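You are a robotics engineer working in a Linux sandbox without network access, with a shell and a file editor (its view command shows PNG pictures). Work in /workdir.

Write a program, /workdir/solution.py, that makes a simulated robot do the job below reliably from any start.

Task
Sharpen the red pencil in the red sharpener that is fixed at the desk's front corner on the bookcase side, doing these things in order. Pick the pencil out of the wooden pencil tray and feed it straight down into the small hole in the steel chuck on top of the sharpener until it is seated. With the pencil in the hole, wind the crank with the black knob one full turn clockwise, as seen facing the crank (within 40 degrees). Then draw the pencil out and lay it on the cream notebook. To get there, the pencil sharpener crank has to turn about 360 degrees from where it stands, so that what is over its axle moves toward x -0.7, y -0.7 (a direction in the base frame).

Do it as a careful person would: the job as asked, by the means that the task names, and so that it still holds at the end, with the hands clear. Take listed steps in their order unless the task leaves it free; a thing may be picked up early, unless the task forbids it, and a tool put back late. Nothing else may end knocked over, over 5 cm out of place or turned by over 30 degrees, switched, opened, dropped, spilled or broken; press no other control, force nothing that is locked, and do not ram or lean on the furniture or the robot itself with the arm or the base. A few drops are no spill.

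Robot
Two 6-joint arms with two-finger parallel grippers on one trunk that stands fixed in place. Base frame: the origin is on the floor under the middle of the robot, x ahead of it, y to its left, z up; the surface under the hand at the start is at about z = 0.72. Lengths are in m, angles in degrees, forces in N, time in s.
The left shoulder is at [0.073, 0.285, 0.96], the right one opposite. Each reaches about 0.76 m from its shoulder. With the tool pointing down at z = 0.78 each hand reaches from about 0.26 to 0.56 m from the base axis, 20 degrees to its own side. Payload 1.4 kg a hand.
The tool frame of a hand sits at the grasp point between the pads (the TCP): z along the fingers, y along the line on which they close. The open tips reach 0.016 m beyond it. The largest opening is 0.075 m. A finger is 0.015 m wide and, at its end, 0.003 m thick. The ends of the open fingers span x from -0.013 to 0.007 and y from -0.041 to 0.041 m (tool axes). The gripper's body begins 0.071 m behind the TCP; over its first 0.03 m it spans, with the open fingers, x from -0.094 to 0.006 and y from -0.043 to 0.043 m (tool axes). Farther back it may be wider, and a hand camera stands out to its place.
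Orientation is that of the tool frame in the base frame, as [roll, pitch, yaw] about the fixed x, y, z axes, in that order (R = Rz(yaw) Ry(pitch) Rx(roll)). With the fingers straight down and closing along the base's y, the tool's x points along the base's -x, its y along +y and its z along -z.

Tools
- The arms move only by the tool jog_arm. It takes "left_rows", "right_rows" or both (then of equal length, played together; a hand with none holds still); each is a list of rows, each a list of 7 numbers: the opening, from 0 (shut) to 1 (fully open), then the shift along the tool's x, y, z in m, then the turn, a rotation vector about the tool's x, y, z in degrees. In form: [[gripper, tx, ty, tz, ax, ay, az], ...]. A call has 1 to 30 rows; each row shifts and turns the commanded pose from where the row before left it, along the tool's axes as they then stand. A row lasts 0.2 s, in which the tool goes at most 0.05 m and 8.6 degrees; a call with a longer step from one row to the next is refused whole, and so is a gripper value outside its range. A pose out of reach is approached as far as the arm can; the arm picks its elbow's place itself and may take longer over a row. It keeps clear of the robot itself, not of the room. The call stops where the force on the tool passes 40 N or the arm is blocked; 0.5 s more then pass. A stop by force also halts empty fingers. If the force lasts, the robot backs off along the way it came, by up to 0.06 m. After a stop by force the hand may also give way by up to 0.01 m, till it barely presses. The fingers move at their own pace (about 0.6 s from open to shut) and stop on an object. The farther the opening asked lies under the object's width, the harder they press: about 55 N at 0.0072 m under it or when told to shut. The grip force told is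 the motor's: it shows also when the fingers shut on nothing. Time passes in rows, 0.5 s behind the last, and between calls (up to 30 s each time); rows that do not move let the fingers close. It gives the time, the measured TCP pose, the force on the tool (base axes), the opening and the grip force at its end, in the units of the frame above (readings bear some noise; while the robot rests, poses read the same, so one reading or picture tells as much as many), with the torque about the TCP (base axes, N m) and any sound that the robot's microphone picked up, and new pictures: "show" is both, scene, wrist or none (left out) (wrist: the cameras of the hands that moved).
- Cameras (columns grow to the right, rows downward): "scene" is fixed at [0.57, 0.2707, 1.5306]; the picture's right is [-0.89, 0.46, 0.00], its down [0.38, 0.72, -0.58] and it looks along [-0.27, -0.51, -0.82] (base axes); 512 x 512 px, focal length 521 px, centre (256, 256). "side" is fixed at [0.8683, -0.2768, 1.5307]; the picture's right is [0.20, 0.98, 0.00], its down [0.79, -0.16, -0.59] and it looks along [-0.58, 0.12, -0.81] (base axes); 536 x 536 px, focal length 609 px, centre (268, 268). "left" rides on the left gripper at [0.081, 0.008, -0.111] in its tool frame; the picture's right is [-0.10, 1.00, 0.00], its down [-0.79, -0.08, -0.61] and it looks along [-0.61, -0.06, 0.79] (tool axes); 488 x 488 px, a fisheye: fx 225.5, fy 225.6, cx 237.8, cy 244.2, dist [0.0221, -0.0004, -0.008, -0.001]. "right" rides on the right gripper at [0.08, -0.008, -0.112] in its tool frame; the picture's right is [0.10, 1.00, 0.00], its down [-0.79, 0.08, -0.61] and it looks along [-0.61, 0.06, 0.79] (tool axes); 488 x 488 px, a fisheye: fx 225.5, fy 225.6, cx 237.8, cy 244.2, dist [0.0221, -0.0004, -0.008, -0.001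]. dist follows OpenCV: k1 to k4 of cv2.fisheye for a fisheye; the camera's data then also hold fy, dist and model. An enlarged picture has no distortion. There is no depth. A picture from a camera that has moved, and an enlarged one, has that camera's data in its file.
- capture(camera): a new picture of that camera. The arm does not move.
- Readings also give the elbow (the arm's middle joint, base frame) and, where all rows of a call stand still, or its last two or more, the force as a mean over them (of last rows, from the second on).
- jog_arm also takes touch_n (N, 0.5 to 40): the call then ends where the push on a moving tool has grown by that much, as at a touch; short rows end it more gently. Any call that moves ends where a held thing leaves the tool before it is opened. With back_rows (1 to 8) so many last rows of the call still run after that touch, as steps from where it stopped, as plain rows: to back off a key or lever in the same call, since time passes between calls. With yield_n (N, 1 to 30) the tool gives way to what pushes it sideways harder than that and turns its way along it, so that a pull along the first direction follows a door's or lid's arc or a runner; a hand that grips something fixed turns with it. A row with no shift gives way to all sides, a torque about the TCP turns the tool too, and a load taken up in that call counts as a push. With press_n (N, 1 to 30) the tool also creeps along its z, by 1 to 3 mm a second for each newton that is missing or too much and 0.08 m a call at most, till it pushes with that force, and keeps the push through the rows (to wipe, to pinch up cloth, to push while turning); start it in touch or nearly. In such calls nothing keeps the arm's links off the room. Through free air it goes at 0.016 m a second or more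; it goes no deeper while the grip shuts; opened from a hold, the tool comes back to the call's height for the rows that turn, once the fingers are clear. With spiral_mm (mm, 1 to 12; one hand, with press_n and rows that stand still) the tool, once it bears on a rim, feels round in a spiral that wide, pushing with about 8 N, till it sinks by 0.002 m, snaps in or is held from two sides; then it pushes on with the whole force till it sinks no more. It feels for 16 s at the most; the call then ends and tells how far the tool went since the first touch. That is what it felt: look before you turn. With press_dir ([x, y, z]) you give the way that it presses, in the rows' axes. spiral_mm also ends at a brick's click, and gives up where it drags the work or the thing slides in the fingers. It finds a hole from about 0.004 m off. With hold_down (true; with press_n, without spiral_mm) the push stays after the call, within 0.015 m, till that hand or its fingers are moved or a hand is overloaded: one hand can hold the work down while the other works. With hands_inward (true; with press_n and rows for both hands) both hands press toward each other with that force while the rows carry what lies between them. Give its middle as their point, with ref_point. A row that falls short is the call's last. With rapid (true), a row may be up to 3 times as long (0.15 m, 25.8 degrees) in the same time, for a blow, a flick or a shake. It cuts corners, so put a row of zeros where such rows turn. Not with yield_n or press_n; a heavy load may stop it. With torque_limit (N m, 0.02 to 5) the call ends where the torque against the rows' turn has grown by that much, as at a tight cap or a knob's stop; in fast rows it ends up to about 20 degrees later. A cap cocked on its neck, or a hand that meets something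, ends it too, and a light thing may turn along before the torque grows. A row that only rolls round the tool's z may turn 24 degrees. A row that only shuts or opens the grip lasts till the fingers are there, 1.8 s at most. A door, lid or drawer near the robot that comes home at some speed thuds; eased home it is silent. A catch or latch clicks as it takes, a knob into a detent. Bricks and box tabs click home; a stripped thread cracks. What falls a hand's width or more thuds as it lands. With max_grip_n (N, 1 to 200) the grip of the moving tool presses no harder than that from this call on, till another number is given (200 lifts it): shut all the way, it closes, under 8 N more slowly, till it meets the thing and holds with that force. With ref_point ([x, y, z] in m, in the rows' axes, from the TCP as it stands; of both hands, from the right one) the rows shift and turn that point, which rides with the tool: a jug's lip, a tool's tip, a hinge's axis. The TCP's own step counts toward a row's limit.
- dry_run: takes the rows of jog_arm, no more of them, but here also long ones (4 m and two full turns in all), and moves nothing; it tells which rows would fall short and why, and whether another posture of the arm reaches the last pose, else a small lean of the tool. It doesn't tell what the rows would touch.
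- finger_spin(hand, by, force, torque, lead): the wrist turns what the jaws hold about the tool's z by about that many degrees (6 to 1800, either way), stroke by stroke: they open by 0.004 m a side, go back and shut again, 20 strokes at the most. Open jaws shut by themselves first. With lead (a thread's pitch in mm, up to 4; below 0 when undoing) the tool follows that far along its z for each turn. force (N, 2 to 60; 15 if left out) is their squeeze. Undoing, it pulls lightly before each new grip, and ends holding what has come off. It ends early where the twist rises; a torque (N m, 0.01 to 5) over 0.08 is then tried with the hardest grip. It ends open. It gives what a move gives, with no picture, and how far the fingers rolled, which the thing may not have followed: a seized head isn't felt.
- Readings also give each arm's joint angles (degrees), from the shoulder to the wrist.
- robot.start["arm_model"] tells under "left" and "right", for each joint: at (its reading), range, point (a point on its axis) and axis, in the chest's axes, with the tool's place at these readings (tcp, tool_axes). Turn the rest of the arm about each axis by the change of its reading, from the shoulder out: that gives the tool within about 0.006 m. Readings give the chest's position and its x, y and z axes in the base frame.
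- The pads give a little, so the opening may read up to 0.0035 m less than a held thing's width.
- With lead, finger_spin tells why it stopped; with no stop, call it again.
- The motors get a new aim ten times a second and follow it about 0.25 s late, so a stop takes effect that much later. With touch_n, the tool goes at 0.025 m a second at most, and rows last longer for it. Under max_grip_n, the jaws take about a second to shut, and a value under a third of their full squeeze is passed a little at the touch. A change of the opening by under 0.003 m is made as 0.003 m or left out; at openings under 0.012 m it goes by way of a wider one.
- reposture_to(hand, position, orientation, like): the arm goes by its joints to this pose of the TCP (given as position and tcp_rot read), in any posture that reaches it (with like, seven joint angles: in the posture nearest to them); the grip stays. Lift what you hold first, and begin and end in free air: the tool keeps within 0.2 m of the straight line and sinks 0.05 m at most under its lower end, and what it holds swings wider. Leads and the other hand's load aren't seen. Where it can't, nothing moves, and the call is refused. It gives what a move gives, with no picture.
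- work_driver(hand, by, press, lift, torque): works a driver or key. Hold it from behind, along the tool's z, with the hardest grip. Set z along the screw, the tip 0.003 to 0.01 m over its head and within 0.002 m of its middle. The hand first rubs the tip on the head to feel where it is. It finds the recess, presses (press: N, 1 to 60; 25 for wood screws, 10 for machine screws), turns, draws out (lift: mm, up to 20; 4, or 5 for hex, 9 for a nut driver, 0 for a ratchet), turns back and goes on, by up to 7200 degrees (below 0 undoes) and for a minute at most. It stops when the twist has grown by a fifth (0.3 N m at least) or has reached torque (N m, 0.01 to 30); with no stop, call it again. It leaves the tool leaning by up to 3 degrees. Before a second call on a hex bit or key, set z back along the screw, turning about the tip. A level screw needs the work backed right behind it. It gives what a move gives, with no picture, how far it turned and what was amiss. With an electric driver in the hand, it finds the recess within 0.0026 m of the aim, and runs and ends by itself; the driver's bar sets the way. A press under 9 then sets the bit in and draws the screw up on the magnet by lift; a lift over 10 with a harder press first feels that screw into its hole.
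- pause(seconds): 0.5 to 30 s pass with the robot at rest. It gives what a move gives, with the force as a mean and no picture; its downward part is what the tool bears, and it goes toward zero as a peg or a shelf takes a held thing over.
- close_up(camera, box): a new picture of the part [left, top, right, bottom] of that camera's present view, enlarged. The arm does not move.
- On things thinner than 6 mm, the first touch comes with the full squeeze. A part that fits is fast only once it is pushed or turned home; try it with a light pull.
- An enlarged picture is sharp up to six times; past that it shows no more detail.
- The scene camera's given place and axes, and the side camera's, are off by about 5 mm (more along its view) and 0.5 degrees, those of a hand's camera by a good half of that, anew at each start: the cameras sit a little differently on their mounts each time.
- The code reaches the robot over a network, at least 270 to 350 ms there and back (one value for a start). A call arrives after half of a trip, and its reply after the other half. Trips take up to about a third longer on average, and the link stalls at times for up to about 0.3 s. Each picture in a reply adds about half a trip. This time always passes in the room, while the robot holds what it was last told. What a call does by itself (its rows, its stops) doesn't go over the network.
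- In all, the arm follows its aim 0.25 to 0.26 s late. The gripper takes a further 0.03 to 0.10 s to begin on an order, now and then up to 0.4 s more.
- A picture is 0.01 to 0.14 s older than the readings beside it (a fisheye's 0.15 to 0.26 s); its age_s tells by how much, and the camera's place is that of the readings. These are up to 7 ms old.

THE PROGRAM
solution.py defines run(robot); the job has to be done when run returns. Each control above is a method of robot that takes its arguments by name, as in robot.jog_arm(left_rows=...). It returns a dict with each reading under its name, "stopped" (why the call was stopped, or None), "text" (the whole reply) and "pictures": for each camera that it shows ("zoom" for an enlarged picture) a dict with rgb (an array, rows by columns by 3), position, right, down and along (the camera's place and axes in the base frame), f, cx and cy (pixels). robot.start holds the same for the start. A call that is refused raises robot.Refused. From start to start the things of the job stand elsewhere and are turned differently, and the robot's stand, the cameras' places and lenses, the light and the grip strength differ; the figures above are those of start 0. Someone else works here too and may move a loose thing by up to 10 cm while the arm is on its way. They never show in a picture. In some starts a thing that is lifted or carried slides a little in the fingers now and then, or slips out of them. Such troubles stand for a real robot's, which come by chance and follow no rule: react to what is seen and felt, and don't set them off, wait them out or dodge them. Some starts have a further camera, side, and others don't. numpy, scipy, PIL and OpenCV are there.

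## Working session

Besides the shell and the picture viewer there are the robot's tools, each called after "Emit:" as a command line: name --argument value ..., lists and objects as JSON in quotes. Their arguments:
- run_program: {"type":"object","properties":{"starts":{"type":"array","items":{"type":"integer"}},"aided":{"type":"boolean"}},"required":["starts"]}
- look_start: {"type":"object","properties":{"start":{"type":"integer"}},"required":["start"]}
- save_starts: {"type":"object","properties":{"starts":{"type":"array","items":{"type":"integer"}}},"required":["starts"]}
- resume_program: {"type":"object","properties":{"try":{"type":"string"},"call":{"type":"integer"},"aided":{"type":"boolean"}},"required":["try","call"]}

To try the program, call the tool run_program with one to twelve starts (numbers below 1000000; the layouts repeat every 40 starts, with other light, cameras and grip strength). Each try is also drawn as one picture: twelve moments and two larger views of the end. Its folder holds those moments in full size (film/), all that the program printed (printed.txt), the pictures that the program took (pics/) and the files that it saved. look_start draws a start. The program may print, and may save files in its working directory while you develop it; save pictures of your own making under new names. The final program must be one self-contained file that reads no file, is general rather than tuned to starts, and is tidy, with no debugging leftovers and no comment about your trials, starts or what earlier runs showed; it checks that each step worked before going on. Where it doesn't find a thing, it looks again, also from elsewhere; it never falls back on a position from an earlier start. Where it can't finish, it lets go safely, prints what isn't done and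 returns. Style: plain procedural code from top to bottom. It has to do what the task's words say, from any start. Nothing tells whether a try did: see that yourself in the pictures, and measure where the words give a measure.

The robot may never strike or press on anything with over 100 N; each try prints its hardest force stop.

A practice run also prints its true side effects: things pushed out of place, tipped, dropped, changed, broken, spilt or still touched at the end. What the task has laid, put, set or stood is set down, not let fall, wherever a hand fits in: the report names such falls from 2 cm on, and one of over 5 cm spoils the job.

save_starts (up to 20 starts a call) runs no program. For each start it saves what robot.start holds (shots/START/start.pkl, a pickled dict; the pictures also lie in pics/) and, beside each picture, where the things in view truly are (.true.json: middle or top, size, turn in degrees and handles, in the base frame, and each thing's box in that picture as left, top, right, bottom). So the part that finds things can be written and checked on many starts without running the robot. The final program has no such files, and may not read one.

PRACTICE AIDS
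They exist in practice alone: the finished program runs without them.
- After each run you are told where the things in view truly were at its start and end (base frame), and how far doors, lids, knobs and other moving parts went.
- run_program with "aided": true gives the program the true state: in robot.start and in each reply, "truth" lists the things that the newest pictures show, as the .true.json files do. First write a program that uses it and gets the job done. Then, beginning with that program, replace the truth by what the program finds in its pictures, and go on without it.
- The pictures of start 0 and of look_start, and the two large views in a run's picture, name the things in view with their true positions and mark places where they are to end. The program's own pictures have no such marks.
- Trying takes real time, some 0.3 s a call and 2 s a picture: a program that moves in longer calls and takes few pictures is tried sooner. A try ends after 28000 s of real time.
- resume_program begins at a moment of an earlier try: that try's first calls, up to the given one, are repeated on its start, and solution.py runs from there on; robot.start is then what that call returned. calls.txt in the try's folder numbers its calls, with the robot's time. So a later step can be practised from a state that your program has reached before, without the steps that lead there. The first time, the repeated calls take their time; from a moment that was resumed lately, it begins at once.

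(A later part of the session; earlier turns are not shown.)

```bash
cd /workdir && cat p4_steps.py p9_dev.py
```

```text
# ----------------------------------------------------------------- picking and laying down

def above(rig, place, direction):
    """A pose from which the right hand's camera sees all of a thing that lies there."""
    for lean in (0, 10, 20, 30, 40):
        for heading in (direction, ALONG):
            tool = frame(heading, -UP) @ turn(TOOL_Y, -lean)
            position = flat(place) - heading * (0.02 - 0.005 * lean) + UP * 0.89
            if reaches(rig, "right", position, tool):
                return position, tool
    raise RuntimeError("the right hand cannot look from there")


def locate_pencil(rig):
    """Find the lying pencil, and end with the right hand above it."""
    for camera in views(rig):
        pencil = spot_lying_pencil(rig, camera, DESK_MIDDLE, DESK_REACH)
        for _ in range(3):
            if pencil is None:
                break
            middle = pencil[0] - PENCIL_LENGTH / 2 * pencil[1]
            rise(rig, "right")
            move(rig, "right", *above(rig, middle, pencil[1] * np.sign(pencil[1] @ ALONG)))
            pencil = spot_lying_pencil(rig, look(rig, "right"), middle, 0.13)
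            if pencil and np.linalg.norm(pencil[0] - PENCIL_LENGTH / 2 * pencil[1] - middle) < 0.04:
                return pencil
    raise RuntimeError("the pencil is not to be seen")


def picking_tilt(rig, spot, direction):
    """How the right hand leans and rolls from straight down to reach a spot of the pencil."""
    for roll, lean in itertools.product((0, 10, -10, 20, -20), (20, 25, 30, 35, 40, 10, 0)):
        tilt = turn(TOOL_X, roll) @ turn(TOOL_Y, -lean)
        tool = frame(direction, -UP) @ tilt
        if all(reaches(rig, "right", spot + UP * height - tool @ FINGERTIP, tool) for height in (-0.01, 0.04)):
            return tilt
    return None


def pick_up(rig):
    """Pick the lying pencil up with the right fingertips; the wrong way round if need be."""
    grip(rig, "right", 1.0)
    point, direction = locate_pencil(rig)
    for sense in (1, -1):
        spot = point - PICK_HOLD * direction
        tilt = picking_tilt(rig, spot, direction)
        if tilt is not None:
            break
        point, direction = point - (PENCIL_LENGTH + CONE_LENGTH * sense) * direction, -direction
    else:
        raise RuntimeError("the pencil is out of reach")
    rig["opening"]["right"] = 0.23
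    for height, within in ((0.045, 0.005), (0.018, 0.0015), (0.016, 0.001), (0.016, 0.001)):
        tool = frame(direction, -UP) @ tilt
        move(rig, "right", spot + UP * height - tool @ FINGERTIP, tool, within)
        camera = enlarge(rig, look(rig, "right"), [spot + 0.06 * direction, spot - 0.03 * direction])
        bar = find_red_bar(camera, spot + 0.01 * direction, direction, np.cross(UP, direction),
                           0.015, np.arange(-8, 9), 0.05)
        ends = bar and trace_shaft(camera, *bar, UP)
        if ends is None or np.linalg.norm(ends[0] + CONE_LENGTH * direction - point) > 0.025:
            raise RuntimeError("the pencil is no longer where it was")
        direction = unit(ends[0] - ends[1])
        point = ends[0] + CONE_LENGTH * direction
        spot = point - PICK_HOLD * direction
        position, tool = pose(rig, "right")
        if height < 0.02 and abs((position + tool @ FINGERTIP - spot) @ np.cross(UP, direction)) < 0.0015:
            break
    press_down(rig, "right", 3, 3)
    position, tool = pose(rig, "right")
    tips = position + tool @ FINGERTIP
    to_point = (point - tips) @ direction - (PENCIL_LENGTH + CONE_LENGTH) * (sense < 0)
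    take_pencil(rig, "right", tips + 0.003 * UP + to_point * direction, sense * direction)
    shift(rig, "right", 0.04 * UP, pace=0.01)
    rise(rig, "right")


def put_down(rig, middle, directions):
    """Set the held pencil down with its middle there, in the first direction that the arm allows."""
    side, sense = rig["holder"], np.sign(rig["held"][1][0])
    for roll, direction in itertools.product((0, 10, -10, 20, -20, 30, -30, 45, -45), directions):
        like = frame(sense * direction, -UP) @ turn(TOOL_X, roll)
        position, tool = carrying_pose(rig, middle + PENCIL_LENGTH / 2 * direction, direction, like)
        body = position + np.outer(np.linspace(-0.07, 0.09, 5), tool[:, 0]) - 0.09 * tool[:, 2]
        if (np.linalg.norm(flat(body - rig["hole"]), axis=1).min() > 0.09
                and all(reaches(rig, side, position + UP * height, tool) for height in (0.0, 0.05))):
            break
    else:
        raise RuntimeError("the place for the pencil is out of reach")
    move(rig, side, flat(position) + UP * max(pose(rig, side)[0][2] - 0.03, position[2] + 0.05), tool)
    move(rig, side, position + 0.025 * UP, tool, 0.004)
    press_down(rig, side, 2, 4)
    if pose(rig, side)[0][2] > position[2] + 0.02:
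        raise RuntimeError("the pencil does not get down")
    grip(rig, side, 0.3)
    shift(rig, side, 0.04 * UP, pace=0.01)
    rise(rig, side)


def put_aside(rig):
    """Set the held pencil down beside the sharpener, pointing away from it as far as can be."""
    middle = flat(rig["hole"]) + 0.2 * ALONG - 0.03 * FRONT + UP * (BOOK_Z + 0.004)
    put_down(rig, middle, [turn(UP, angle) @ ALONG for angle in sorted(range(-180, 180, 30), key=abs)])


# ------------------------------------------------------------------------------- feeding

def taking_tool(direction):
    """How the left hand is turned to take a level pencil, leaning away from the right hand."""
    inward = facing(FRONT, 25)[:, 2]
    return frame(direction, unit(inward - direction * (direction @ inward))) @ turn(TOOL_Y, 30)


def hand_over(rig):
    """Pass the pencil from the right hand to the left, which takes it near its rear end."""
    like = frame(ALONG, -UP)
    move(rig, "right", *carrying_pose(rig, MEETING + PICK_HOLD * ALONG, ALONG, like), 0.005)
    look(rig, "right")
    point, direction = held_pencil(rig)
    spot, tool = point - FEED_HOLD * direction, taking_tool(direction)
    rig["opening"]["left"] = 0.7
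    stands = [spot - 0.09 * tool[:, 2] - 0.05 * UP, spot - 0.06 * tool[:, 2] + 0.01 * UP]
    front, rear, direction = survey_shaft(rig, "left", tool, stands, spot + 0.03 * direction, direction)
    point = min(front + CONE_LENGTH * direction, rear + PENCIL_LENGTH * direction,
                key=lambda seen: abs((seen - point) @ direction))  # one end may be hidden
    move(rig, "left", point - FEED_HOLD * direction, taking_tool(direction), 0.002, pace=0.012)
    take_pencil(rig, "left", point, direction)
    grip(rig, "right", 0.4)
    back_off(rig, "right", 0.07)


def watch_chuck(rig):
    """Bring the right hand's camera to look down on the chuck, and find the hole in its view."""
    side = turn(UP, 15) @ ALONG
    tool = facing(side, 48)
    rig["opening"]["right"] = 1.0
    rise(rig, "right")
    move(rig, "right", rig["hole"] + 0.23 * side + 0.18 * UP - tool @ LENS, tool)
    camera = look(rig, "right")
    hole = find_hole(enlarge(rig, camera, [rig["hole"] + 0.04 * UP, rig["hole"] - 0.04 * UP]), rig["hole"], 0.03)
    if hole is None:
        raise RuntimeError("the right hand does not see the hole")
    rig["hole"] = hole
    return camera


def aim_pencil(rig, right_camera, holes):
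    """Measure the pencil in the left hand against the hole.

    Each hand's camera sees the pencil beside the hole, so its own place hardly matters.
    """
    cameras = {"right": right_camera, "left": look(rig, "left")}
    point, direction = held_pencil(rig)
    offset, sightings = point - holes["left"], []
    for name, camera in cameras.items():
        guess = holes[name] + offset
        camera = enlarge(rig, camera, [holes[name] - 0.02 * UP, guess - 0.07 * direction])
        ends = spot_held_shaft(camera, guess - 0.045 * direction, direction, 0.05)
        hole = find_hole(camera, holes[name], 0.025)
        if ends is None or hole is None:
            raise RuntimeError(f"the {name} hand does not see the pencil and the hole")
        holes[name] = hole
        sightings.append((camera["position"] - hole, ends - hole))
    shoulder, _, direction = cross_sightings(sightings)
    note_pencil(rig, holes["left"] + shoulder + CONE_LENGTH * direction, direction)
    rig["sight of hole"] = (cameras["left"]["position"], holes["left"])


def insert(rig):
    """Feed the pencil in the left hand straight down into the hole, and let go of it.

    The last stretch goes in small steps that never turn back, so that the joints' play stays
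    taken up. It aims a little to the hand's side, as a touch bends the point the other way.
    """
    like = facing(FRONT, 30)
    move(rig, "left", *carrying_pose(rig, rig["hole"] + 0.06 * UP, -UP, like))
    camera = watch_chuck(rig)
    holes = {"right": rig["hole"], "left": rig["hole"]}
    for height in (0.045, 0.035, 0.025):
        move(rig, "left", *carrying_pose(rig, holes["left"] + height * UP, -UP, like), 0.003)
        aim_pencil(rig, camera, holes)
    for _ in range(22):
        shift(rig, "left", flat(holes["left"] + 0.0004 * FRONT - held_pencil(rig)[0]) - 0.003 * UP)
        height = held_pencil(rig)[0][2] - CHUCK_Z
        if 0.002 < height < 0.016:
            aim_pencil(rig, camera, holes)
        if height < -0.022:
            break
    press_down(rig, "left", 5, 3)
    if held_pencil(rig)[0][2] > CHUCK_Z - HOLE_DEPTH + 0.01:
        raise RuntimeError("the pencil does not seat")
    grip(rig, "left", 0.5)
    shift(rig, "left", 0.09 * FRONT, pace=0.015)


def pencil_stands(rig):
    """Whether the pencil stands seated in the chuck."""
    camera = watch_chuck(rig)
    camera = enlarge(rig, camera, [rig["hole"], rig["hole"] + PENCIL_LENGTH * UP])
    ends = spot_held_shaft(camera, rig["hole"] + 0.05 * UP, -UP, 0.07)
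    return ends is not None and -0.035 < ends[1][2] - (CHUCK_Z - HOLE_DEPTH + PENCIL_LENGTH) < 0.015


def feed_pencil(rig):
    if rig["hole"] is None:
        rig["hole"] = next((hole for hole in map(find_sharpener, views(rig)) if hole is not None), None)
        if rig["hole"] is None:
            raise RuntimeError("the sharpener is not to be seen")
    if rig["holder"] is None and "sight of hole" in rig and pencil_stands(rig):
        return
    if rig["holder"] is None:
        pick_up(rig)
    if rig["held"][1] @ TOOL_X < 0:
        put_aside(rig)
        pick_up(rig)
    if rig["holder"] == "right":
        hand_over(rig)
    insert(rig)
    if not pencil_stands(rig):
        raise RuntimeError("the pencil does not stand in the chuck")


# ------------------------------------------------------------------------------ cranking

def spoke(angle):
    """From the axle to the knob, at an angle that grows clockwise as seen facing the crank."""
    return CRANK_RADIUS * turn(FRONT, -angle) @ ALONG


def spot_knob(rig):
    """Look at the crank from two places in front of it. Returns its angle and where the knob is.

    The knob's distance also tells where on the left hand's line of sight the hole lies, and so
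    where the axle is.
    """
    lens, hole = rig["sight of hole"]
    axle, rays = hole + (AXLE_Z - CHUCK_Z) * UP + KNOB_OUT * FRONT, []
    rig["opening"]["left"] = 1.0
    for aside in (-0.035, 0.035):
        move(rig, "left", axle + 0.07 * FRONT + 0.07 * UP + aside * ALONG, facing(FRONT, 30))
        camera = enlarge(rig, look(rig, "left"), [axle + 2 * spoke(angle) for angle in range(0, 360, 90)])
        knob = find_knob(camera, axle)
        if knob is None:
            raise RuntimeError("the knob is not to be seen")
        rays.append((camera["position"], knob))
    knob = cross_rays(rays)
    arm = knob - axle - (hole - lens) * ((knob - axle) @ FRONT) / ((hole - lens) @ FRONT)
    if abs(np.linalg.norm(arm) - CRANK_RADIUS) > 0.012:
        raise RuntimeError("what looks like the knob is not on the crank")
    return np.degrees(np.arctan2(-arm @ UP, arm @ ALONG)), knob


def stroke(rig, knob, angle, sweep):
    """Take the knob and carry it round by up to half a turn, the hand rolling with it.

    The command leads the hand by a bounded amount, enough for the joints' friction but too
    little to fight the crank's own circle.
    """
    axle, marks = knob - spoke(angle) + 0.003 * FRONT, np.linspace(0, sweep, 2 + int(abs(sweep) / 8))
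    for pitch in (25, 30, 35, 40):
        tools = [facing(FRONT, pitch) @ turn(TOOL_Z, done - sweep / 2) for done in marks]
        poses = [(axle + spoke(angle + done) + 0.002 * tool[:, 0], tool) for done, tool in zip(marks, tools)]
        if all(reaches(rig, "left", *step) for step in poses[::7] + poses[-1:]):
            break
    position, tool = poses[0]
    rig["opening"]["left"] = 0.65
    move(rig, "left", position - 0.06 * tool[:, 2], tool, 0.006)
    move(rig, "left", position, tool, 0.002, pace=0.012)
    grip(rig, "left", 0, max_grip_n=15)
    if not 0.018 < rig["left_gripper_width"] < 0.041:
        raise RuntimeError("the left hand missed the knob")
    rig["turned"] += sweep / 2
    lead = np.zeros(3)
    for last, (position, tool) in zip(poses, poses[1:]):
        change = last[0] - pose(rig, "left")[0] - 0.45 * lead
        lead += change
        follow(rig, "left", [last, (position + change, tool)])
    follow(rig, "left", [(position, tool), (position - lead / 2, tool)])
    grip(rig, "left", 0.8, max_grip_n=200)
    back_off(rig, "left", 0.06)


def wind_crank(rig):
    """Wind the crank stroke by stroke, and count its turn by where the knob is seen between them."""
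    for _ in range(6):
        angle, knob = spot_knob(rig)
        seen = angle - rig.setdefault("first angle", angle)
        rig["turned"] += (seen - rig["turned"] + 180) % 360 - 180
        if abs(rig["turned"] - 360) < 22:
            return
        stroke(rig, knob, angle, min(360 - rig["turned"], 182))
    raise RuntimeError("the crank does not come round")


# ---------------------------------------------------------------- drawing out and laying

def draw_out(rig):
    """Take the standing pencil with the right hand and lift it clear of the chuck."""
    spot = rig["hole"] + (DRAW_HOLD - HOLE_DEPTH) * UP
    for pitch in (0, 5, 10, 15, 20):
        tool = facing(ALONG, pitch)
        stand = spot - 0.06 * tool[:, 2]
        if reaches(rig, "right", stand, tool):
            break
    rig["opening"]["right"] = 0.6
    foot, _, direction = survey_shaft(rig, "right", tool, [stand - 0.05 * FRONT, stand], spot - 0.02 * UP, -UP)
    spot = foot - (DRAW_HOLD - HOLE_DEPTH) * direction
    move(rig, "right", spot - tool @ [0, 0, 0.005], tool, 0.002, pace=0.012)
    take_pencil(rig, "right", spot + DRAW_HOLD * direction, direction)
    position, tool = pose(rig, "right")
    for height in (0.02, 0.04, 0.07):
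        move(rig, "right", position + height * UP, tool, pace=0.005)


def locate_book(rig):
    """Find the notebook, and end with the right hand above it. Returns that hand's picture."""
    searches = (find_book(camera, DESK_MIDDLE, DESK_REACH) for camera in views(rig))
    for book in itertools.chain([rig["book"]], searches):
        for _ in range(3):
            if book is None:
                break
            guess = book[0]
            move(rig, "right", *above(rig, guess, ALONG))
            camera = look(rig, "right")
            book = rig["book"] = find_book(camera, guess, 0.12)
            if book and np.linalg.norm(book[0] - guess) < 0.04:
                return camera
    raise RuntimeError("the notebook is not to be seen")


def lay_pencil(rig):
    if rig["holder"] is None:
        if pencil_stands(rig):
            draw_out(rig)
        else:
            pick_up(rig)
    locate_book(rig)
    middle, long_side = rig["book"]
    directions = [sign * turn(UP, angle) @ long_side for angle in (30, -30, 15, -15, 0, 45, -45) for sign in (1, -1)]
    put_down(rig, middle + 0.004 * UP, [d for d in directions if d @ ALONG * rig["held"][1][0] > -0.1])
    rig["opening"]["right"] = 1.0
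    camera = locate_book(rig)
    middle, long_side = rig["book"]
    pencil = spot_lying_pencil(rig, camera, middle, 0.1)
    if pencil is None:
        raise RuntimeError("the pencil is not to be seen on the notebook")
    offset = pencil[0] - PENCIL_LENGTH / 2 * pencil[1] - middle
    if abs(offset @ long_side) > 0.035 or abs(offset @ np.cross(UP, long_side)) > 0.03:
        raise RuntimeError("the pencil lies off the notebook's middle")


# ------------------------------------------------------------------------------- the job

def set_up(robot):
    """All that the steps share: the newest readings, the hands' errors and what has been seen."""
    pictures = robot.start["pictures"]
    rig = dict(robot.start, robot=robot, holder=None, hole=None, turned=0.0, error={}, mount={}, opening={})
    rig["fixed"] = [name for name in ("scene", "side") if name in pictures]
    rig["book"] = find_book(camera_of(pictures["scene"]), DESK_MIDDLE, DESK_REACH)
    for side in ("left", "right"):
        rig["error"][side], rig["opening"][side] = np.eye(3), 1.0
        camera = camera_of(pictures[side])
        rig["mount"][side] = mount_error(camera, *pose(rig, side))
        rig["error"][side] = orientation_error(camera)
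    return rig


def get_clear(rig):
    """Take both hands away from what they were doing, an empty one first."""
    for side in sorted(("left", "right"), key=lambda side: side == rig["holder"]):
        if rig["holder"] == side:
            shift(rig, side, np.clip(0.92 - held_pencil(rig)[0][2], 0, 0.07) * UP, pace=0.01)
        elif rig[side + "_position"][2] < 0.97:
            grip(rig, side, min(1.0, rig[side + "_gripper_width"] / 0.075 + 0.23), max_grip_n=200)
            back_off(rig, side, 0.04)


def attempt(rig, name, step):
    """Whether a step runs to its end."""
    try:
        step(rig)
        return True
    except (RuntimeError, rig["robot"].Refused) as trouble:
        print(f"Trouble with {name}: {trouble}.")
        return False


def run(robot):
    rig = set_up(robot)
    tasks = [("feeding the pencil into the sharpener", feed_pencil),
             ("winding the crank", wind_crank),
             ("laying the pencil on the notebook", lay_pencil)]
    for number, (name, task) in enumerate(tasks):
        for _ in range(5):
            if attempt(rig, name, task):
                break
            attempt(rig, "getting clear", get_clear)
        else:
            if rig["holder"]:
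                attempt(rig, "putting the pencil aside", put_aside)
            print("Not done: " + ", ".join(name for name, _ in tasks[number:]) + ".")
            return
    print("Done: the pencil is sharpened and lies on the notebook.")


# ---- development only
import pickle, time as _time, traceback
np.set_printoptions(precision=4, suppress=True, linewidth=200)
_LOG = []; _S = {'depth': 0, 'truth': {}, 'rig': None}
def _fmt(x):
    if isinstance(x, dict): return '<%s>' % x.get('name', 'd')
    if isinstance(x, (tuple, list)): return '(' + ' '.join(_fmt(y) for y in x) + ')'
    if isinstance(x, np.ndarray): return np.array2string(x.round(4), separator=',').replace('\n', '').replace(' ', '') if x.size < 8 else '<arr>'
    if isinstance(x, (float, np.floating)): return '%.4g' % x
    return str(x)
def _say(*a): print('%6.1f' % _S.get('t', 0), '  ' * _S['depth'], *a)
def _tr(name):
    t = _S['truth'].get(name)
    return '' if t is None else ' '.join(f'{k}={t[k]}' for k in ('centre', 'top', 'yaw', 'tilt', 'foot_top_z', 'now', 'handles') if k in t)
class _Proxy:
    def __init__(self, robot): self.r = robot; self.start = robot.start; self.Refused = robot.Refused; self.note(robot.start)
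    def note(self, r):
        seen = set()
        for t in r.get('truth', []) or []:
            if t['name'] not in seen: _S['truth'][t['name']] = t; seen.add(t['name'])
        _S['t'] = r.get('time', _S.get('t', 0)); _S['fresh'] = 'pencil' in seen
    def __getattr__(self, n):
        def call(**k):
            r = getattr(self.r, n)(**k); self.note(r)
            extra = [l for l in r['text'].split('\n') if not l.startswith(('time', 'left_', 'right_', 'chest', 'stops so', 'stopped')) and l.strip() and 'joints allow' not in l]
            if n == 'jog_arm':
                _S['n'] = _S.get('n', 0) + 1
                if extra or r.get('stopped'): _say('!!', r.get('stopped'), ' | '.join(extra)[:400])
            return r
        return call
def _wrap(name, show=None, step=False):
    f = globals()[name]
    def g(*a, **k):
        if step: _say('>', name); _S['depth'] += 1
        try: r = f(*a, **k)
        finally:
            if step: _S['depth'] -= 1
        if show: show(name, a, k, r)
        return r
    globals()[name] = g
def _finder(truth):
    def show(name, a, k, r):
        _LOG.append((name, _S['t'], a, r, dict(_S['truth']))); _say(name, a[0].get('name'), _fmt(r), 'score %.2f' % _S.get('score', 0), '|', _tr(truth))
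    return show
def _score(name, a, k, r): _S['score'] = r[0]
def _move(name, a, k, r):
    rig, side, p, R = a[:4]; q, Q = pose(rig, side)
    _say('move', side, _fmt(p), 'err', ((q - p) * 1000).round(1), '%.1fdeg' % np.degrees(Rotation.from_matrix(Q @ R.T).magnitude()), 'n', _S.pop('n', 0), 'F', rig[side + '_contact_force'], 'w', rig[side + '_gripper_width'], 'q', np.delete(np.round(rig[side + '_joint angles']).astype(int), 2), ('miss(A,F,U) %s' % ((np.array([ALONG, FRONT, UP]) @ (held_pencil(rig)[0] - rig['sight of hole'][1])) * 1000).round(1)) if rig['holder'] == 'left' and 'sight of hole' in rig else '')
def _look(name, a, k, r):
    _LOG.append((name, _S['t'], (r,), None, dict(_S['truth'])))
    if a[1] in a[0]['error']: _say('look', a[1], 'E', Rotation.from_matrix(a[0]['error'][a[1]]).as_rotvec(degrees=True).round(1))
def _plain(name, a, k, r): _say(name, _fmt(r), _S['truth'].get('pencil sharpener crank', {}).get('now') if name == 'spot_knob' else '')
def _held(name, a, k, r): _say(name, _fmt(r), 'held', _fmt(held_pencil(a[0])), 'in tool', _fmt(a[0]['held']), '|', _tr('pencil'))
def _grip(name, a, k, r): _say('grip', a[1], a[2], a[0][a[1] + '_gripper_width'], a[0][a[1] + '_finger_force'], a[0][a[1] + '_contact_force'])
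def _press(name, a, k, r):
    rig, side = a[:2]; p, R = pose(rig, side); _S.pop('n', 0)
    _say('press', side, _fmt(a[2:]), k, 'tcp', _fmt(p), 'tip', _fmt(p + R @ FINGERTIP), 'F', rig[side + '_contact_force'], 'held', _fmt(held_pencil(rig)) if rig['holder'] else '')
_wrap('press_down', _press); _wrap('cross_sightings', _plain)
_wrap('best_match', _score)
for _n, _t in (('find_hole', 'sharpener hole'), ('find_book', 'stamp book'), ('find_red_bar', 'pencil'), ('trace_shaft', 'pencil'), ('find_knob', 'pencil sharpener crank')): _wrap(_n, _finder(_t))
_wrap('move', _move); _wrap('look', _look); _wrap('grip', _grip); _wrap('aim_pencil', _held); _wrap('take_pencil', _held)
for _n in ('cone_contrast', 'mount_error', 'pencil_stands', 'spot_knob'): _wrap(_n, _plain)
for _n in ('pick_up', 'put_down', 'hand_over', 'insert', 'stroke', 'draw_out', 'locate_book', 'locate_pencil', 'get_clear', 'wind_crank'): _wrap(_n, step=True)
_run = run
def run(robot):
    try: _run(_Proxy(robot))
    except Exception: print(traceback.format_exc())
    finally: pickle.dump(_LOG, open('log.pkl', 'wb')); print('.' * 2100)
```

```bash
cd /workdir && ls runs | tail -30 && cat sm.py ov.py mont.py x_slip.py && ls runs/018*17* | head -30
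```

```text
009_start0
009_start1
009_start2
010_start0
010_start1
010_start2
011_start0
012_start0
012_start2
012_start3
012_start4
013_start3
014_start3
015_start3
016_start3
017_start10
017_start5
017_start6
017_start7
017_start8
017_start9
018_start11
018_start12
018_start13
018_start14
018_start15
018_start16
018_start17
018_start18
019_start17
"""python3 sm.py RUNGLOB -> short summary of each try"""
import sys,glob,re
for d in sorted(glob.glob('runs/'+sys.argv[1]+'*'),key=lambda d:(d.split('_')[0],int(d.split('start')[1].split('_')[0]))):
    L=open(d+'/printed.txt').read().split('\n')
    print('==',d,[l for l in L if l.startswith(('Done','Not done','Traceback'))])
    for l in L:
        if l.startswith('Trouble') or '!!' in l: print('   ',l.strip()[:200])
    if len(sys.argv)>2:
        m=[re.search(r'miss\(A,F,U\) \[(.*)\]',l) for l in L]
        m=[[float(x) for x in k.group(1).split()] for k in m if k]
        print('    ins',' '.join('%.0f:%.1f,%.1f'%(u,a,f) for a,f,u in m if u<20))
        for l in L:
            if re.search('press |spot_knob|grip left 0 ',l): print('   ',re.sub(' +',' ',l)[:170])
"""python3 ov.py RUNGLOB t0 t1 [names] -> v/a.png"""
import sys,glob,pickle,numpy as np,cv2,mont
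import final as F
def load(p): return pickle.load(open(glob.glob('runs/'+p)[0]+'/log.pkl','rb'))
def draw(L,keep=lambda n,t:True,gamma=0.8):
    ims={};
    for name,t,a,r,T in L:
        if not keep(name,t): continue
        cam=a[0];k=id(cam['rgb'])
        if k not in ims: ims[k]=[(255*(cam['rgb']/255.)**gamma).astype(np.uint8),f'{t} {cam.get("name")}']
        im=ims[k][0];px=lambda X:tuple(np.int32(F.to_pixels(cam,np.array(X))*16))
        if r is None:
            if name!='look': ims[k][1]+=' NO:'+name
            continue
        if name=='trace_shaft':
            for e in r[:2]: cv2.circle(im,px(e),48,(0,255,0),1,cv2.LINE_AA,4)
            cv2.line(im,px(r[0]),px(r[1]),(0,255,0),1,cv2.LINE_AA,4)
        if name=='find_red_bar': cv2.line(im,px(r[0]-.01*r[1]),px(r[0]+.01*r[1]),(0,128,255),1,cv2.LINE_AA,4)
        if name=='find_hole': cv2.polylines(im,[np.array([px(r+.005*(i*F.ALONG+j*F.FRONT)) for i,j in((1,1),(1,-1),(-1,-1),(-1,1))])],True,(0,255,255),1,cv2.LINE_AA,4)
        if name=='find_book': cv2.polylines(im,[np.array([px(r[0]+i*.075*r[1]+j*.055*np.cross(F.UP,r[1])) for i,j in((1,1),(1,-1),(-1,-1),(-1,1))])],True,(0,255,255),1,cv2.LINE_AA,4)
        if name=='find_knob': cv2.polylines(im,[np.array([px(r+.012*F.turn(F.FRONT,q)@F.UP) for q in range(0,360,20)])],True,(0,255,255),1,cv2.LINE_AA,4)
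    return list(ims.values())
if __name__=='__main__':
    t0,t1=float(sys.argv[2]),float(sys.argv[3]);names=sys.argv[4:]
    v=draw(load(sys.argv[1]),lambda n,t:t0<=t<=t1 and (any(k in n for k in names) if names else n!='look'))
    print(len(v));mont.mont([a for a,b in v[:12]],4,'v/a.png',[b for a,b in v])
import pickle,sys,numpy as np
from PIL import Image,ImageDraw
def mont(ims,cols,fn,labels=None):
    w=max(i.shape[1] for i in ims);h=max(i.shape[0] for i in ims)
    rows=(len(ims)+cols-1)//cols
    M=Image.new('RGB',(w*cols,h*rows))
    d=ImageDraw.Draw(M)
    for k,i in enumerate(ims):
        M.paste(Image.fromarray(i),((k%cols)*w,(k//cols)*h))
        if labels: d.text(((k%cols)*w+4,(k//cols)*h+4),str(labels[k]),fill=(255,255,0))
    M.save(fn)
if __name__=='__main__':
    cam=sys.argv[1]; ss=[int(x) for x in sys.argv[3:]]
    mont([pickle.load(open(f'shots/{s}/start.pkl','rb'))['pictures'][cam]['rgb'] for s in ss],4,sys.argv[2],ss)

def run(robot):
    import pickle
    rig = dict(robot.start, robot=robot, holder=None, error={"right": Rotation.from_rotvec([-0.1,0.1,-2.1],degrees=True).as_matrix(), "left": np.eye(3)}, mount={}, opening={"right": 0})
    ims=[]
    def snap():
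        r=robot.close_up(camera="right",box=[190,190,290,290]); ims.append(r["pictures"]["zoom"]["rgb"])
        cam=camera_of(robot.capture(camera="scene")["pictures"]["scene"]); p,R=pose(rig,"right"); u,v=to_pixels(cam,p+R@FINGERTIP)
        u=max(u,45); r=robot.close_up(camera="scene",box=[int(u-43),int(v-43),int(u+43),int(v+43)]); ims.append(r["pictures"]["zoom"]["rgb"])
        t=[x for x in r.get("truth",[]) if x["name"]=="pencil"][:1]
        print(rig["time"],np.round(p,4), rig["right_gripper_width"], rig["right_finger_force"], [(x["centre"],x["tilt"],x["foot_top_z"]) for x in t])
    snap()
    for k in range(5):
        try: shift(rig,"right",0.012*(UP-0.3*np.array([1,0,0])),pace=0.005)
        except RuntimeError as e: print(e)
        snap()
    pickle.dump(ims,open("ims.pkl","wb"))
calls.txt
film
film.png
log.pkl
pics
printed.txt
solution.py
```

```bash
cd /workdir && cut -c1-260 runs/018*17*/printed.txt | head -120
```

```text
   0.0  find_book None ([0.5327,-0.1553,0.732] [-0.7986,-0.6018,0.]) score 0.93 | 
   0.0  mount_error [-0.0068,0.0012,-0.0008] 
   0.0  mount_error [-0.0038,-0.0005,0.0023] 
   0.0  find_hole scene [0.5803,0.0345,0.842] score 1.29 | 
   0.0  > pick_up
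   2.2    grip right 1.0 0.0749 0.0 [0.2, 0.6, 0.1]
   2.2    > locate_pencil
   2.2      find_red_bar scene ([0.6402,-0.2638,0.7275] [-0.7071,-0.7071,0.]) score 0.62 | 
   2.2      trace_shaft scene [[0.5869,-0.319,0.7275],[0.6896,-0.2167,0.7275]] score 0.62 | 
   2.2      cone_contrast 1.153 
   2.2      cone_contrast 0.5469 
   8.2      move right [0.5759,-0.33,0.89] err [ 0.1 -3.2  2.9] 0.7deg n 2 F [-14.1, 1.7, -1.8] w 0.0749 q [ -5  57  40  71  76 -50] 
   8.2      look right E [-0.2 -0.2 -2.8]
   8.2      find_red_bar right ([0.6509,-0.2622,0.7275] [-0.7071,-0.7071,0.]) score 0.96 | 
   8.2      trace_shaft right [[0.6009,-0.3118,0.7275],[0.7038,-0.2083,0.7275]] score 0.96 | 
   8.2      cone_contrast 1.547 
   8.2      cone_contrast 0.1377 
  11.7    move right [0.6233,-0.2893,0.7891] err [1.5 2.5 3.6] 0.6deg n 1 F [-14.3, -0.4, 1.2] w 0.0176 q [ -1  71  35  56  71 -46] 
  11.7    look right E [-0.2  0.4 -2.4]
  11.7    find_red_bar right ([0.6213,-0.2884,0.7275] [-0.7049,-0.7093,0.]) score 0.99 | 
  11.7    trace_shaft right [[0.5997,-0.3121,0.7275],[0.6599,-0.2513,0.7275]] score 0.99 | 
  18.3    move right [0.6221,-0.2895,0.7621] err [-0.5 -0.4 -0.8] 0.3deg n 5 F [5.1, 0.4, -1.2] w 0.0176 q [ -1  71  42  49  71 -46] 
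  18.3    look right E [ 0.1  0.4 -2.2]
  18.3    find_red_bar right ([0.6474,-0.2695,0.7275] [-0.7849,-0.6196,0.]) score 0.99 | 
  18.3    trace_shaft right [[0.6016,-0.3138,0.7275],[0.6628,-0.252,0.7275]] score 0.99 | 
  27.4    move right [0.624,-0.2912,0.7601] err [-0.8  0.  -0.6] 0.3deg n 7 F [-7.0, 0.8, -0.1] w 0.0176 q [ -1  72  41  50  71 -46] 
  27.4    look right E [-0.1  0.1 -2.1]
  27.4    find_red_bar right ([0.6213,-0.2911,0.7275] [-0.704,-0.7102,0.]) score 0.98 | 
  27.4    trace_shaft right [[0.6016,-0.3131,0.7275],[0.6621,-0.2519,0.7275]] score 0.98 | 
  32.3    press right (3 3) {} tcp [0.6294,-0.2909,0.7408] tip [0.6314,-0.2893,0.7242] F [2.1, -0.5, 3.0] held 
  33.6    grip right 0 0.0065 58.1 [0.4, 0.1, 5.6]
  33.6    take_pencil None held ([0.5949,-0.3262,0.7272] [-0.7031,-0.7111,-0.]) in tool ([0.0517,0.0007,-0.011] [0.8957,0.0028,-0.4446]) | 
  37.2    move right [0.6311,-0.29,0.7804] err [ 0.3 -0.8  2.2] 0.2deg n 3 F [7.2, 0.4, -3.4] w 0.0065 q [ -2  71  38  52  71 -46] 
  38.8    !! stopped in row 4 (right hand): the held thing left the tool; the commanded pose is now the measured one heard: thud
Trouble with feeding the pencil into the sharpener: the pencil left the right hand.
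  38.8  > get_clear
  40.5    grip right 0.23 0.0169 0.1 [0.0, 0.0, 0.4]
  42.0    move right [0.5924,-0.3014,0.914] err [ -0.4  -1.4 -11.6] 1.2deg n 3 F [1.3, 0.4, -1.6] w 0.0169 q [ -3  54  44  64  71 -47] 
  42.0  > pick_up
  43.4    grip right 1.0 0.0749 0.0 [-3.0, 0.6, -1.8]
  43.4    > locate_pencil
  43.4      find_red_bar scene ([0.6285,-0.2839,0.7275] [-0.7071,-0.7071,0.]) score 0.51 | 
  43.4      trace_shaft scene [[0.5786,-0.337,0.7275],[0.6849,-0.2368,0.7275]] score 0.51 | 
  43.4      cone_contrast 1.215 
  43.4      cone_contrast -0.6495 
  46.8      move right [0.5673,-0.3476,0.89] err [2.6 2.  3.5] 1.2deg n 2 F [7.3, -0.1, 1.0] w 0.0749 q [ -7  53  47  67  73 -50] 
  46.8      look right E [ 0.1 -0.5 -2.3]
  46.8      find_red_bar right ([0.6404,-0.2821,0.7275] [-0.7071,-0.7071,0.]) score 0.93 | 
  46.8      trace_shaft right [[0.5947,-0.3304,0.7275],[0.7015,-0.228,0.7275]] score 0.93 | 
  46.8      cone_contrast 1.564 
  46.8      cone_contrast -0.4718 
  51.2    move right [0.6176,-0.3084,0.7891] err [-0.   0.1 -0.2] 0.3deg n 2 F [-15.5, 0.8, 1.6] w 0.0169 q [ -3  69  40  54  71 -46] 
  51.2    look right E [-0.2  0.4 -2.6]
  51.2    find_red_bar right ([0.6128,-0.3089,0.7275] [-0.7216,-0.6923,0.]) score 0.98 | 
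  51.2    trace_shaft right [[0.5923,-0.3294,0.7275],[0.6534,-0.2702,0.7275]] score 0.98 | 
  57.5    move right [0.6151,-0.3073,0.7621] err [-0.1 -0.4  1. ] 0.2deg n 5 F [9.7, -0.6, -2.6] w 0.0169 q [ -3  68  48  46  71 -47] 
  57.5    look right E [-0.1  0.5 -2.4]
  57.5    find_red_bar right ([0.6138,-0.3099,0.7275] [-0.7185,-0.6956,0.]) score 0.96 | 
  57.5    trace_shaft right [[0.5936,-0.3296,0.7275],[0.6553,-0.2697,0.7275]] score 0.96 | 
  62.4    press right (3 3) {} tcp [0.6254,-0.308,0.7466] tip [0.6277,-0.3064,0.7301] F [-6.0, 0.0, 5.3] held 
  63.7    grip right 0 0.0 43.1 [-6.2, 1.2, 3.9]
Trouble with feeding the pencil into the sharpener: the right hand missed the pencil.
  63.7  > get_clear
  65.0    grip right 0.23 0.0169 0.2 [-2.5, -0.7, 2.4]
  67.6    move right [0.6135,-0.3198,0.7826] err [-0.8  1.1 -0.3] 0.5deg n 4 F [14.3, -1.7, -1.9] w 0.0169 q [ -4  63  55  43  70 -49] 
  67.6  > pick_up
  69.1    grip right 1.0 0.0749 0.1 [4.6, 0.6, -1.7]
  69.1    > locate_pencil
  69.1      find_red_bar scene ([0.6338,-0.2871,0.7275] [-0.7071,-0.7071,0.]) score 0.62 | 
  69.1      trace_shaft scene [[0.5822,-0.3427,0.7275],[0.6853,-0.24,0.7275]] score 0.62 | 
  69.1      cone_contrast 1.344 
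  69.1      cone_contrast -0.549 
  72.8      move right [0.5839,-0.3201,0.88] err [ 1.3 -2.3 -1. ] 0.2deg n 2 F [0.9, 0.1, -2.0] w 0.0749 q [ -5  49  58  54  70 -49] 
  74.1      move right [0.5712,-0.3536,0.89] err [-1.5  3.5 13.1] 1.7deg n 1 F [-2.2, 1.1, -0.4] w 0.0749 q [ -7  52  46  68  73 -53] 
  74.1      look right E [ 0.   0.1 -2.4]
  74.1      find_red_bar right ([0.6463,-0.2858,0.7275] [-0.7071,-0.7071,0.]) score 0.94 | 
  74.1      trace_shaft right [[0.5958,-0.3379,0.7275],[0.6984,-0.234,0.7275]] score 0.94 | 
  74.1      cone_contrast 1.763 
  74.1      cone_contrast -0.4072 
  80.8    move right [0.6182,-0.3153,0.7891] err [0.5 0.5 4. ] 0.3deg n 4 F [-10.0, 0.8, -0.5] w 0.0169 q [ -4  70  38  56  70 -49] 
  80.8    look right E [-0.1  0.4 -2.6]
  80.8    find_red_bar right ([0.6162,-0.3145,0.7275] [-0.7026,-0.7116,0.]) score 0.98 | 
  80.8    trace_shaft right [[0.5962,-0.3354,0.7275],[0.6532,-0.2765,0.7275]] score 0.98 | 
  91.0    move right [0.6183,-0.3126,0.7621] err [ 0.5 -0.3  0.2] 0.2deg n 8 F [4.1, -0.3, -1.0] w 0.0169 q [ -4  71  43  50  70 -50] 
  91.0    look right E [-0.   0.4 -2.2]
  91.0    find_red_bar right ([0.6171,-0.3153,0.7275] [-0.6953,-0.7187,0.]) score 0.96 | 
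  91.0    trace_shaft right [[0.5972,-0.3364,0.7275],[0.6568,-0.2744,0.7275]] score 0.96 | 
  95.9    press right (3 3) {} tcp [0.6241,-0.3131,0.7467] tip [0.6261,-0.3116,0.7301] F [-6.6, 1.0, 5.7] held 
  97.3    grip right 0 0.0 43.6 [-4.5, 0.4, 3.5]
Trouble with feeding the pencil into the sharpener: the right hand missed the pencil.
  97.3  > get_clear
  98.5    grip right 0.23 0.0169 0.0 [-6.7, 0.3, 4.0]
 101.2    move right [0.615,-0.3262,0.7827] err [-3.3  0.   0.6] 0.6deg n 4 F [4.1, 0.6, -2.1] w 0.0169 q [ -5  64  51  47  70 -51] 
 101.2  > pick_up
 102.7    grip right 1.0 0.0749 0.1 [6.5, -1.2, -1.5]
 102.7    > locate_pencil
 102.7      find_red_bar scene ([0.6344,-0.2871,0.7275] [-0.682,-0.7314,0.]) score 0.66 | 
 102.7      trace_shaft scene [[0.5843,-0.3453,0.7275],[0.685,-0.2396,0.7275]] score 0.66 | 
 102.7      cone_contrast 1.575 
 102.7      cone_contrast -0.1998 
 106.3      move right [0.5852,-0.3264,0.88] err [ 3.1  0.3 -1.7] 0.2deg n 2 F [8.9, -1.0, 0.5] w 0.0749 q [ -6  52  54  56  70 -52] 
 108.7      move right [0.5736,-0.3565,0.89] err [-1.5 -1.2 -1.7] 0.6deg n 2 F [-12.3, 3.6, -2.0] w 0.0749 q [ -8  57  40  71  74 -54] 
 108.7      look right E [-0.1 -0.1 -2.4]
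 108.7      find_red_bar right ([0.6454,-0.2881,0.7275] [-0.682,-0.7314,0.]) score 0.93 | 
 108.7      trace_shaft right [[0.5979,-0.3399,0.7275],[0.6981,-0.2336,0.7275]] score 0.93 | 
 108.7      cone_contrast 1.849 
 108.7      cone_contrast 0.1076 
 112.9    move right [0.6197,-0.3168,0.7891] err [1.9 0.1 0.3] 0.3deg n 2 F [-5.7, 1.3, 1.1] w 0.0173 q [ -4  72  35  58  70 -51] 
 112.9    look right E [-0.1  0.2 -2.7]
 112.9    find_red_bar right ([0.6177,-0.316,0.7275] [-0.6857,-0.7279,0.]) score 0.98 | 
 112.9    trace_shaft right [[0.5982,-0.3371,0.7275],[0.6543,-0.2772,0.7275]] score 0.98 | 
 116.0    move right [0.6199,-0.3139,0.7621] err [-0.6  1.3  0.3] 0.3deg n 2 F [-10.7, 1.3, 0.9] w 0.0173 q [ -4  72  41  51  70 -51] 
 116.0    look right E [-0.2  0.3 -2.2]
 116.0    find_red_bar right ([0.618,-0.3159,0.7275] [-0.684,-0.7294,0.]) score 0.95 | 
 116.0    trace_shaft right [[0.5995,-0.3362,0.7275],[0.6568,-0.2734,0.7275]] score 0.95 | 
 120.9    press right (3 3) {} tcp [0.6232,-0.3123,0.747] tip [0.625,-0.3107,0.7304] F [-3.6, -0.2, 4.9] held 
 122.2    grip right 0 0.0 42.9 [-8.2, 0.3, 4.4]
Trouble with feeding the pencil into the sharpener: the right hand missed the pencil.
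 122.2  > get_clear
 123.4    grip right 0.23 0.0169 0.0 [-2.5, -0.3, 3.1]
```

```bash
cd /workdir && python3 ov.py 018_start17 10 122 trace_shaft && cat runs/018_start17/calls.txt | head -70
```

```text
15
1 0.9 s capture
2 2.2 s jog_arm
3 2.5 s capture
4 4.3 s close_up
5 8.2 s jog_arm
6 8.5 s capture
7 9.6 s close_up
8 11.7 s jog_arm
9 12.0 s capture
10 12.6 s close_up
11 14.0 s jog_arm
12 15.1 s jog_arm
13 16.1 s jog_arm
14 17.1 s jog_arm
15 18.3 s jog_arm
16 18.7 s capture
17 19.2 s close_up
18 20.7 s jog_arm
19 21.8 s jog_arm
20 23.2 s jog_arm
21 24.2 s jog_arm
22 25.3 s jog_arm
23 26.3 s jog_arm
24 27.4 s jog_arm
25 27.7 s capture
26 28.3 s close_up
27 32.3 s jog_arm
28 33.6 s jog_arm
29 35.5 s jog_arm
30 37.2 s jog_arm
31 38.8 s jog_arm
32 40.5 s jog_arm
33 42.0 s jog_arm
34 43.4 s jog_arm
35 43.8 s capture
36 45.2 s close_up
37 46.8 s jog_arm
38 47.1 s capture
39 48.0 s close_up
40 50.1 s jog_arm
41 51.2 s jog_arm
42 51.5 s capture
43 52.0 s close_up
44 53.2 s jog_arm
45 54.3 s jog_arm
46 55.4 s jog_arm
47 56.4 s jog_arm
48 57.5 s jog_arm
49 57.8 s capture
50 58.4 s close_up
51 62.4 s jog_arm
52 63.7 s jog_arm
53 65.0 s jog_arm
54 66.4 s jog_arm
55 67.6 s jog_arm
56 69.1 s jog_arm
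57 69.5 s capture
58 70.9 s close_up
59 72.8 s jog_arm
60 74.1 s jog_arm
61 74.5 s capture
62 75.4 s close_up
63 77.5 s jog_arm
64 78.7 s jog_arm
65 79.7 s jog_arm
66 80.8 s jog_arm
67 81.2 s capture
68 81.7 s close_up
69 83.2 s jog_arm
70 84.2 s jog_arm
```

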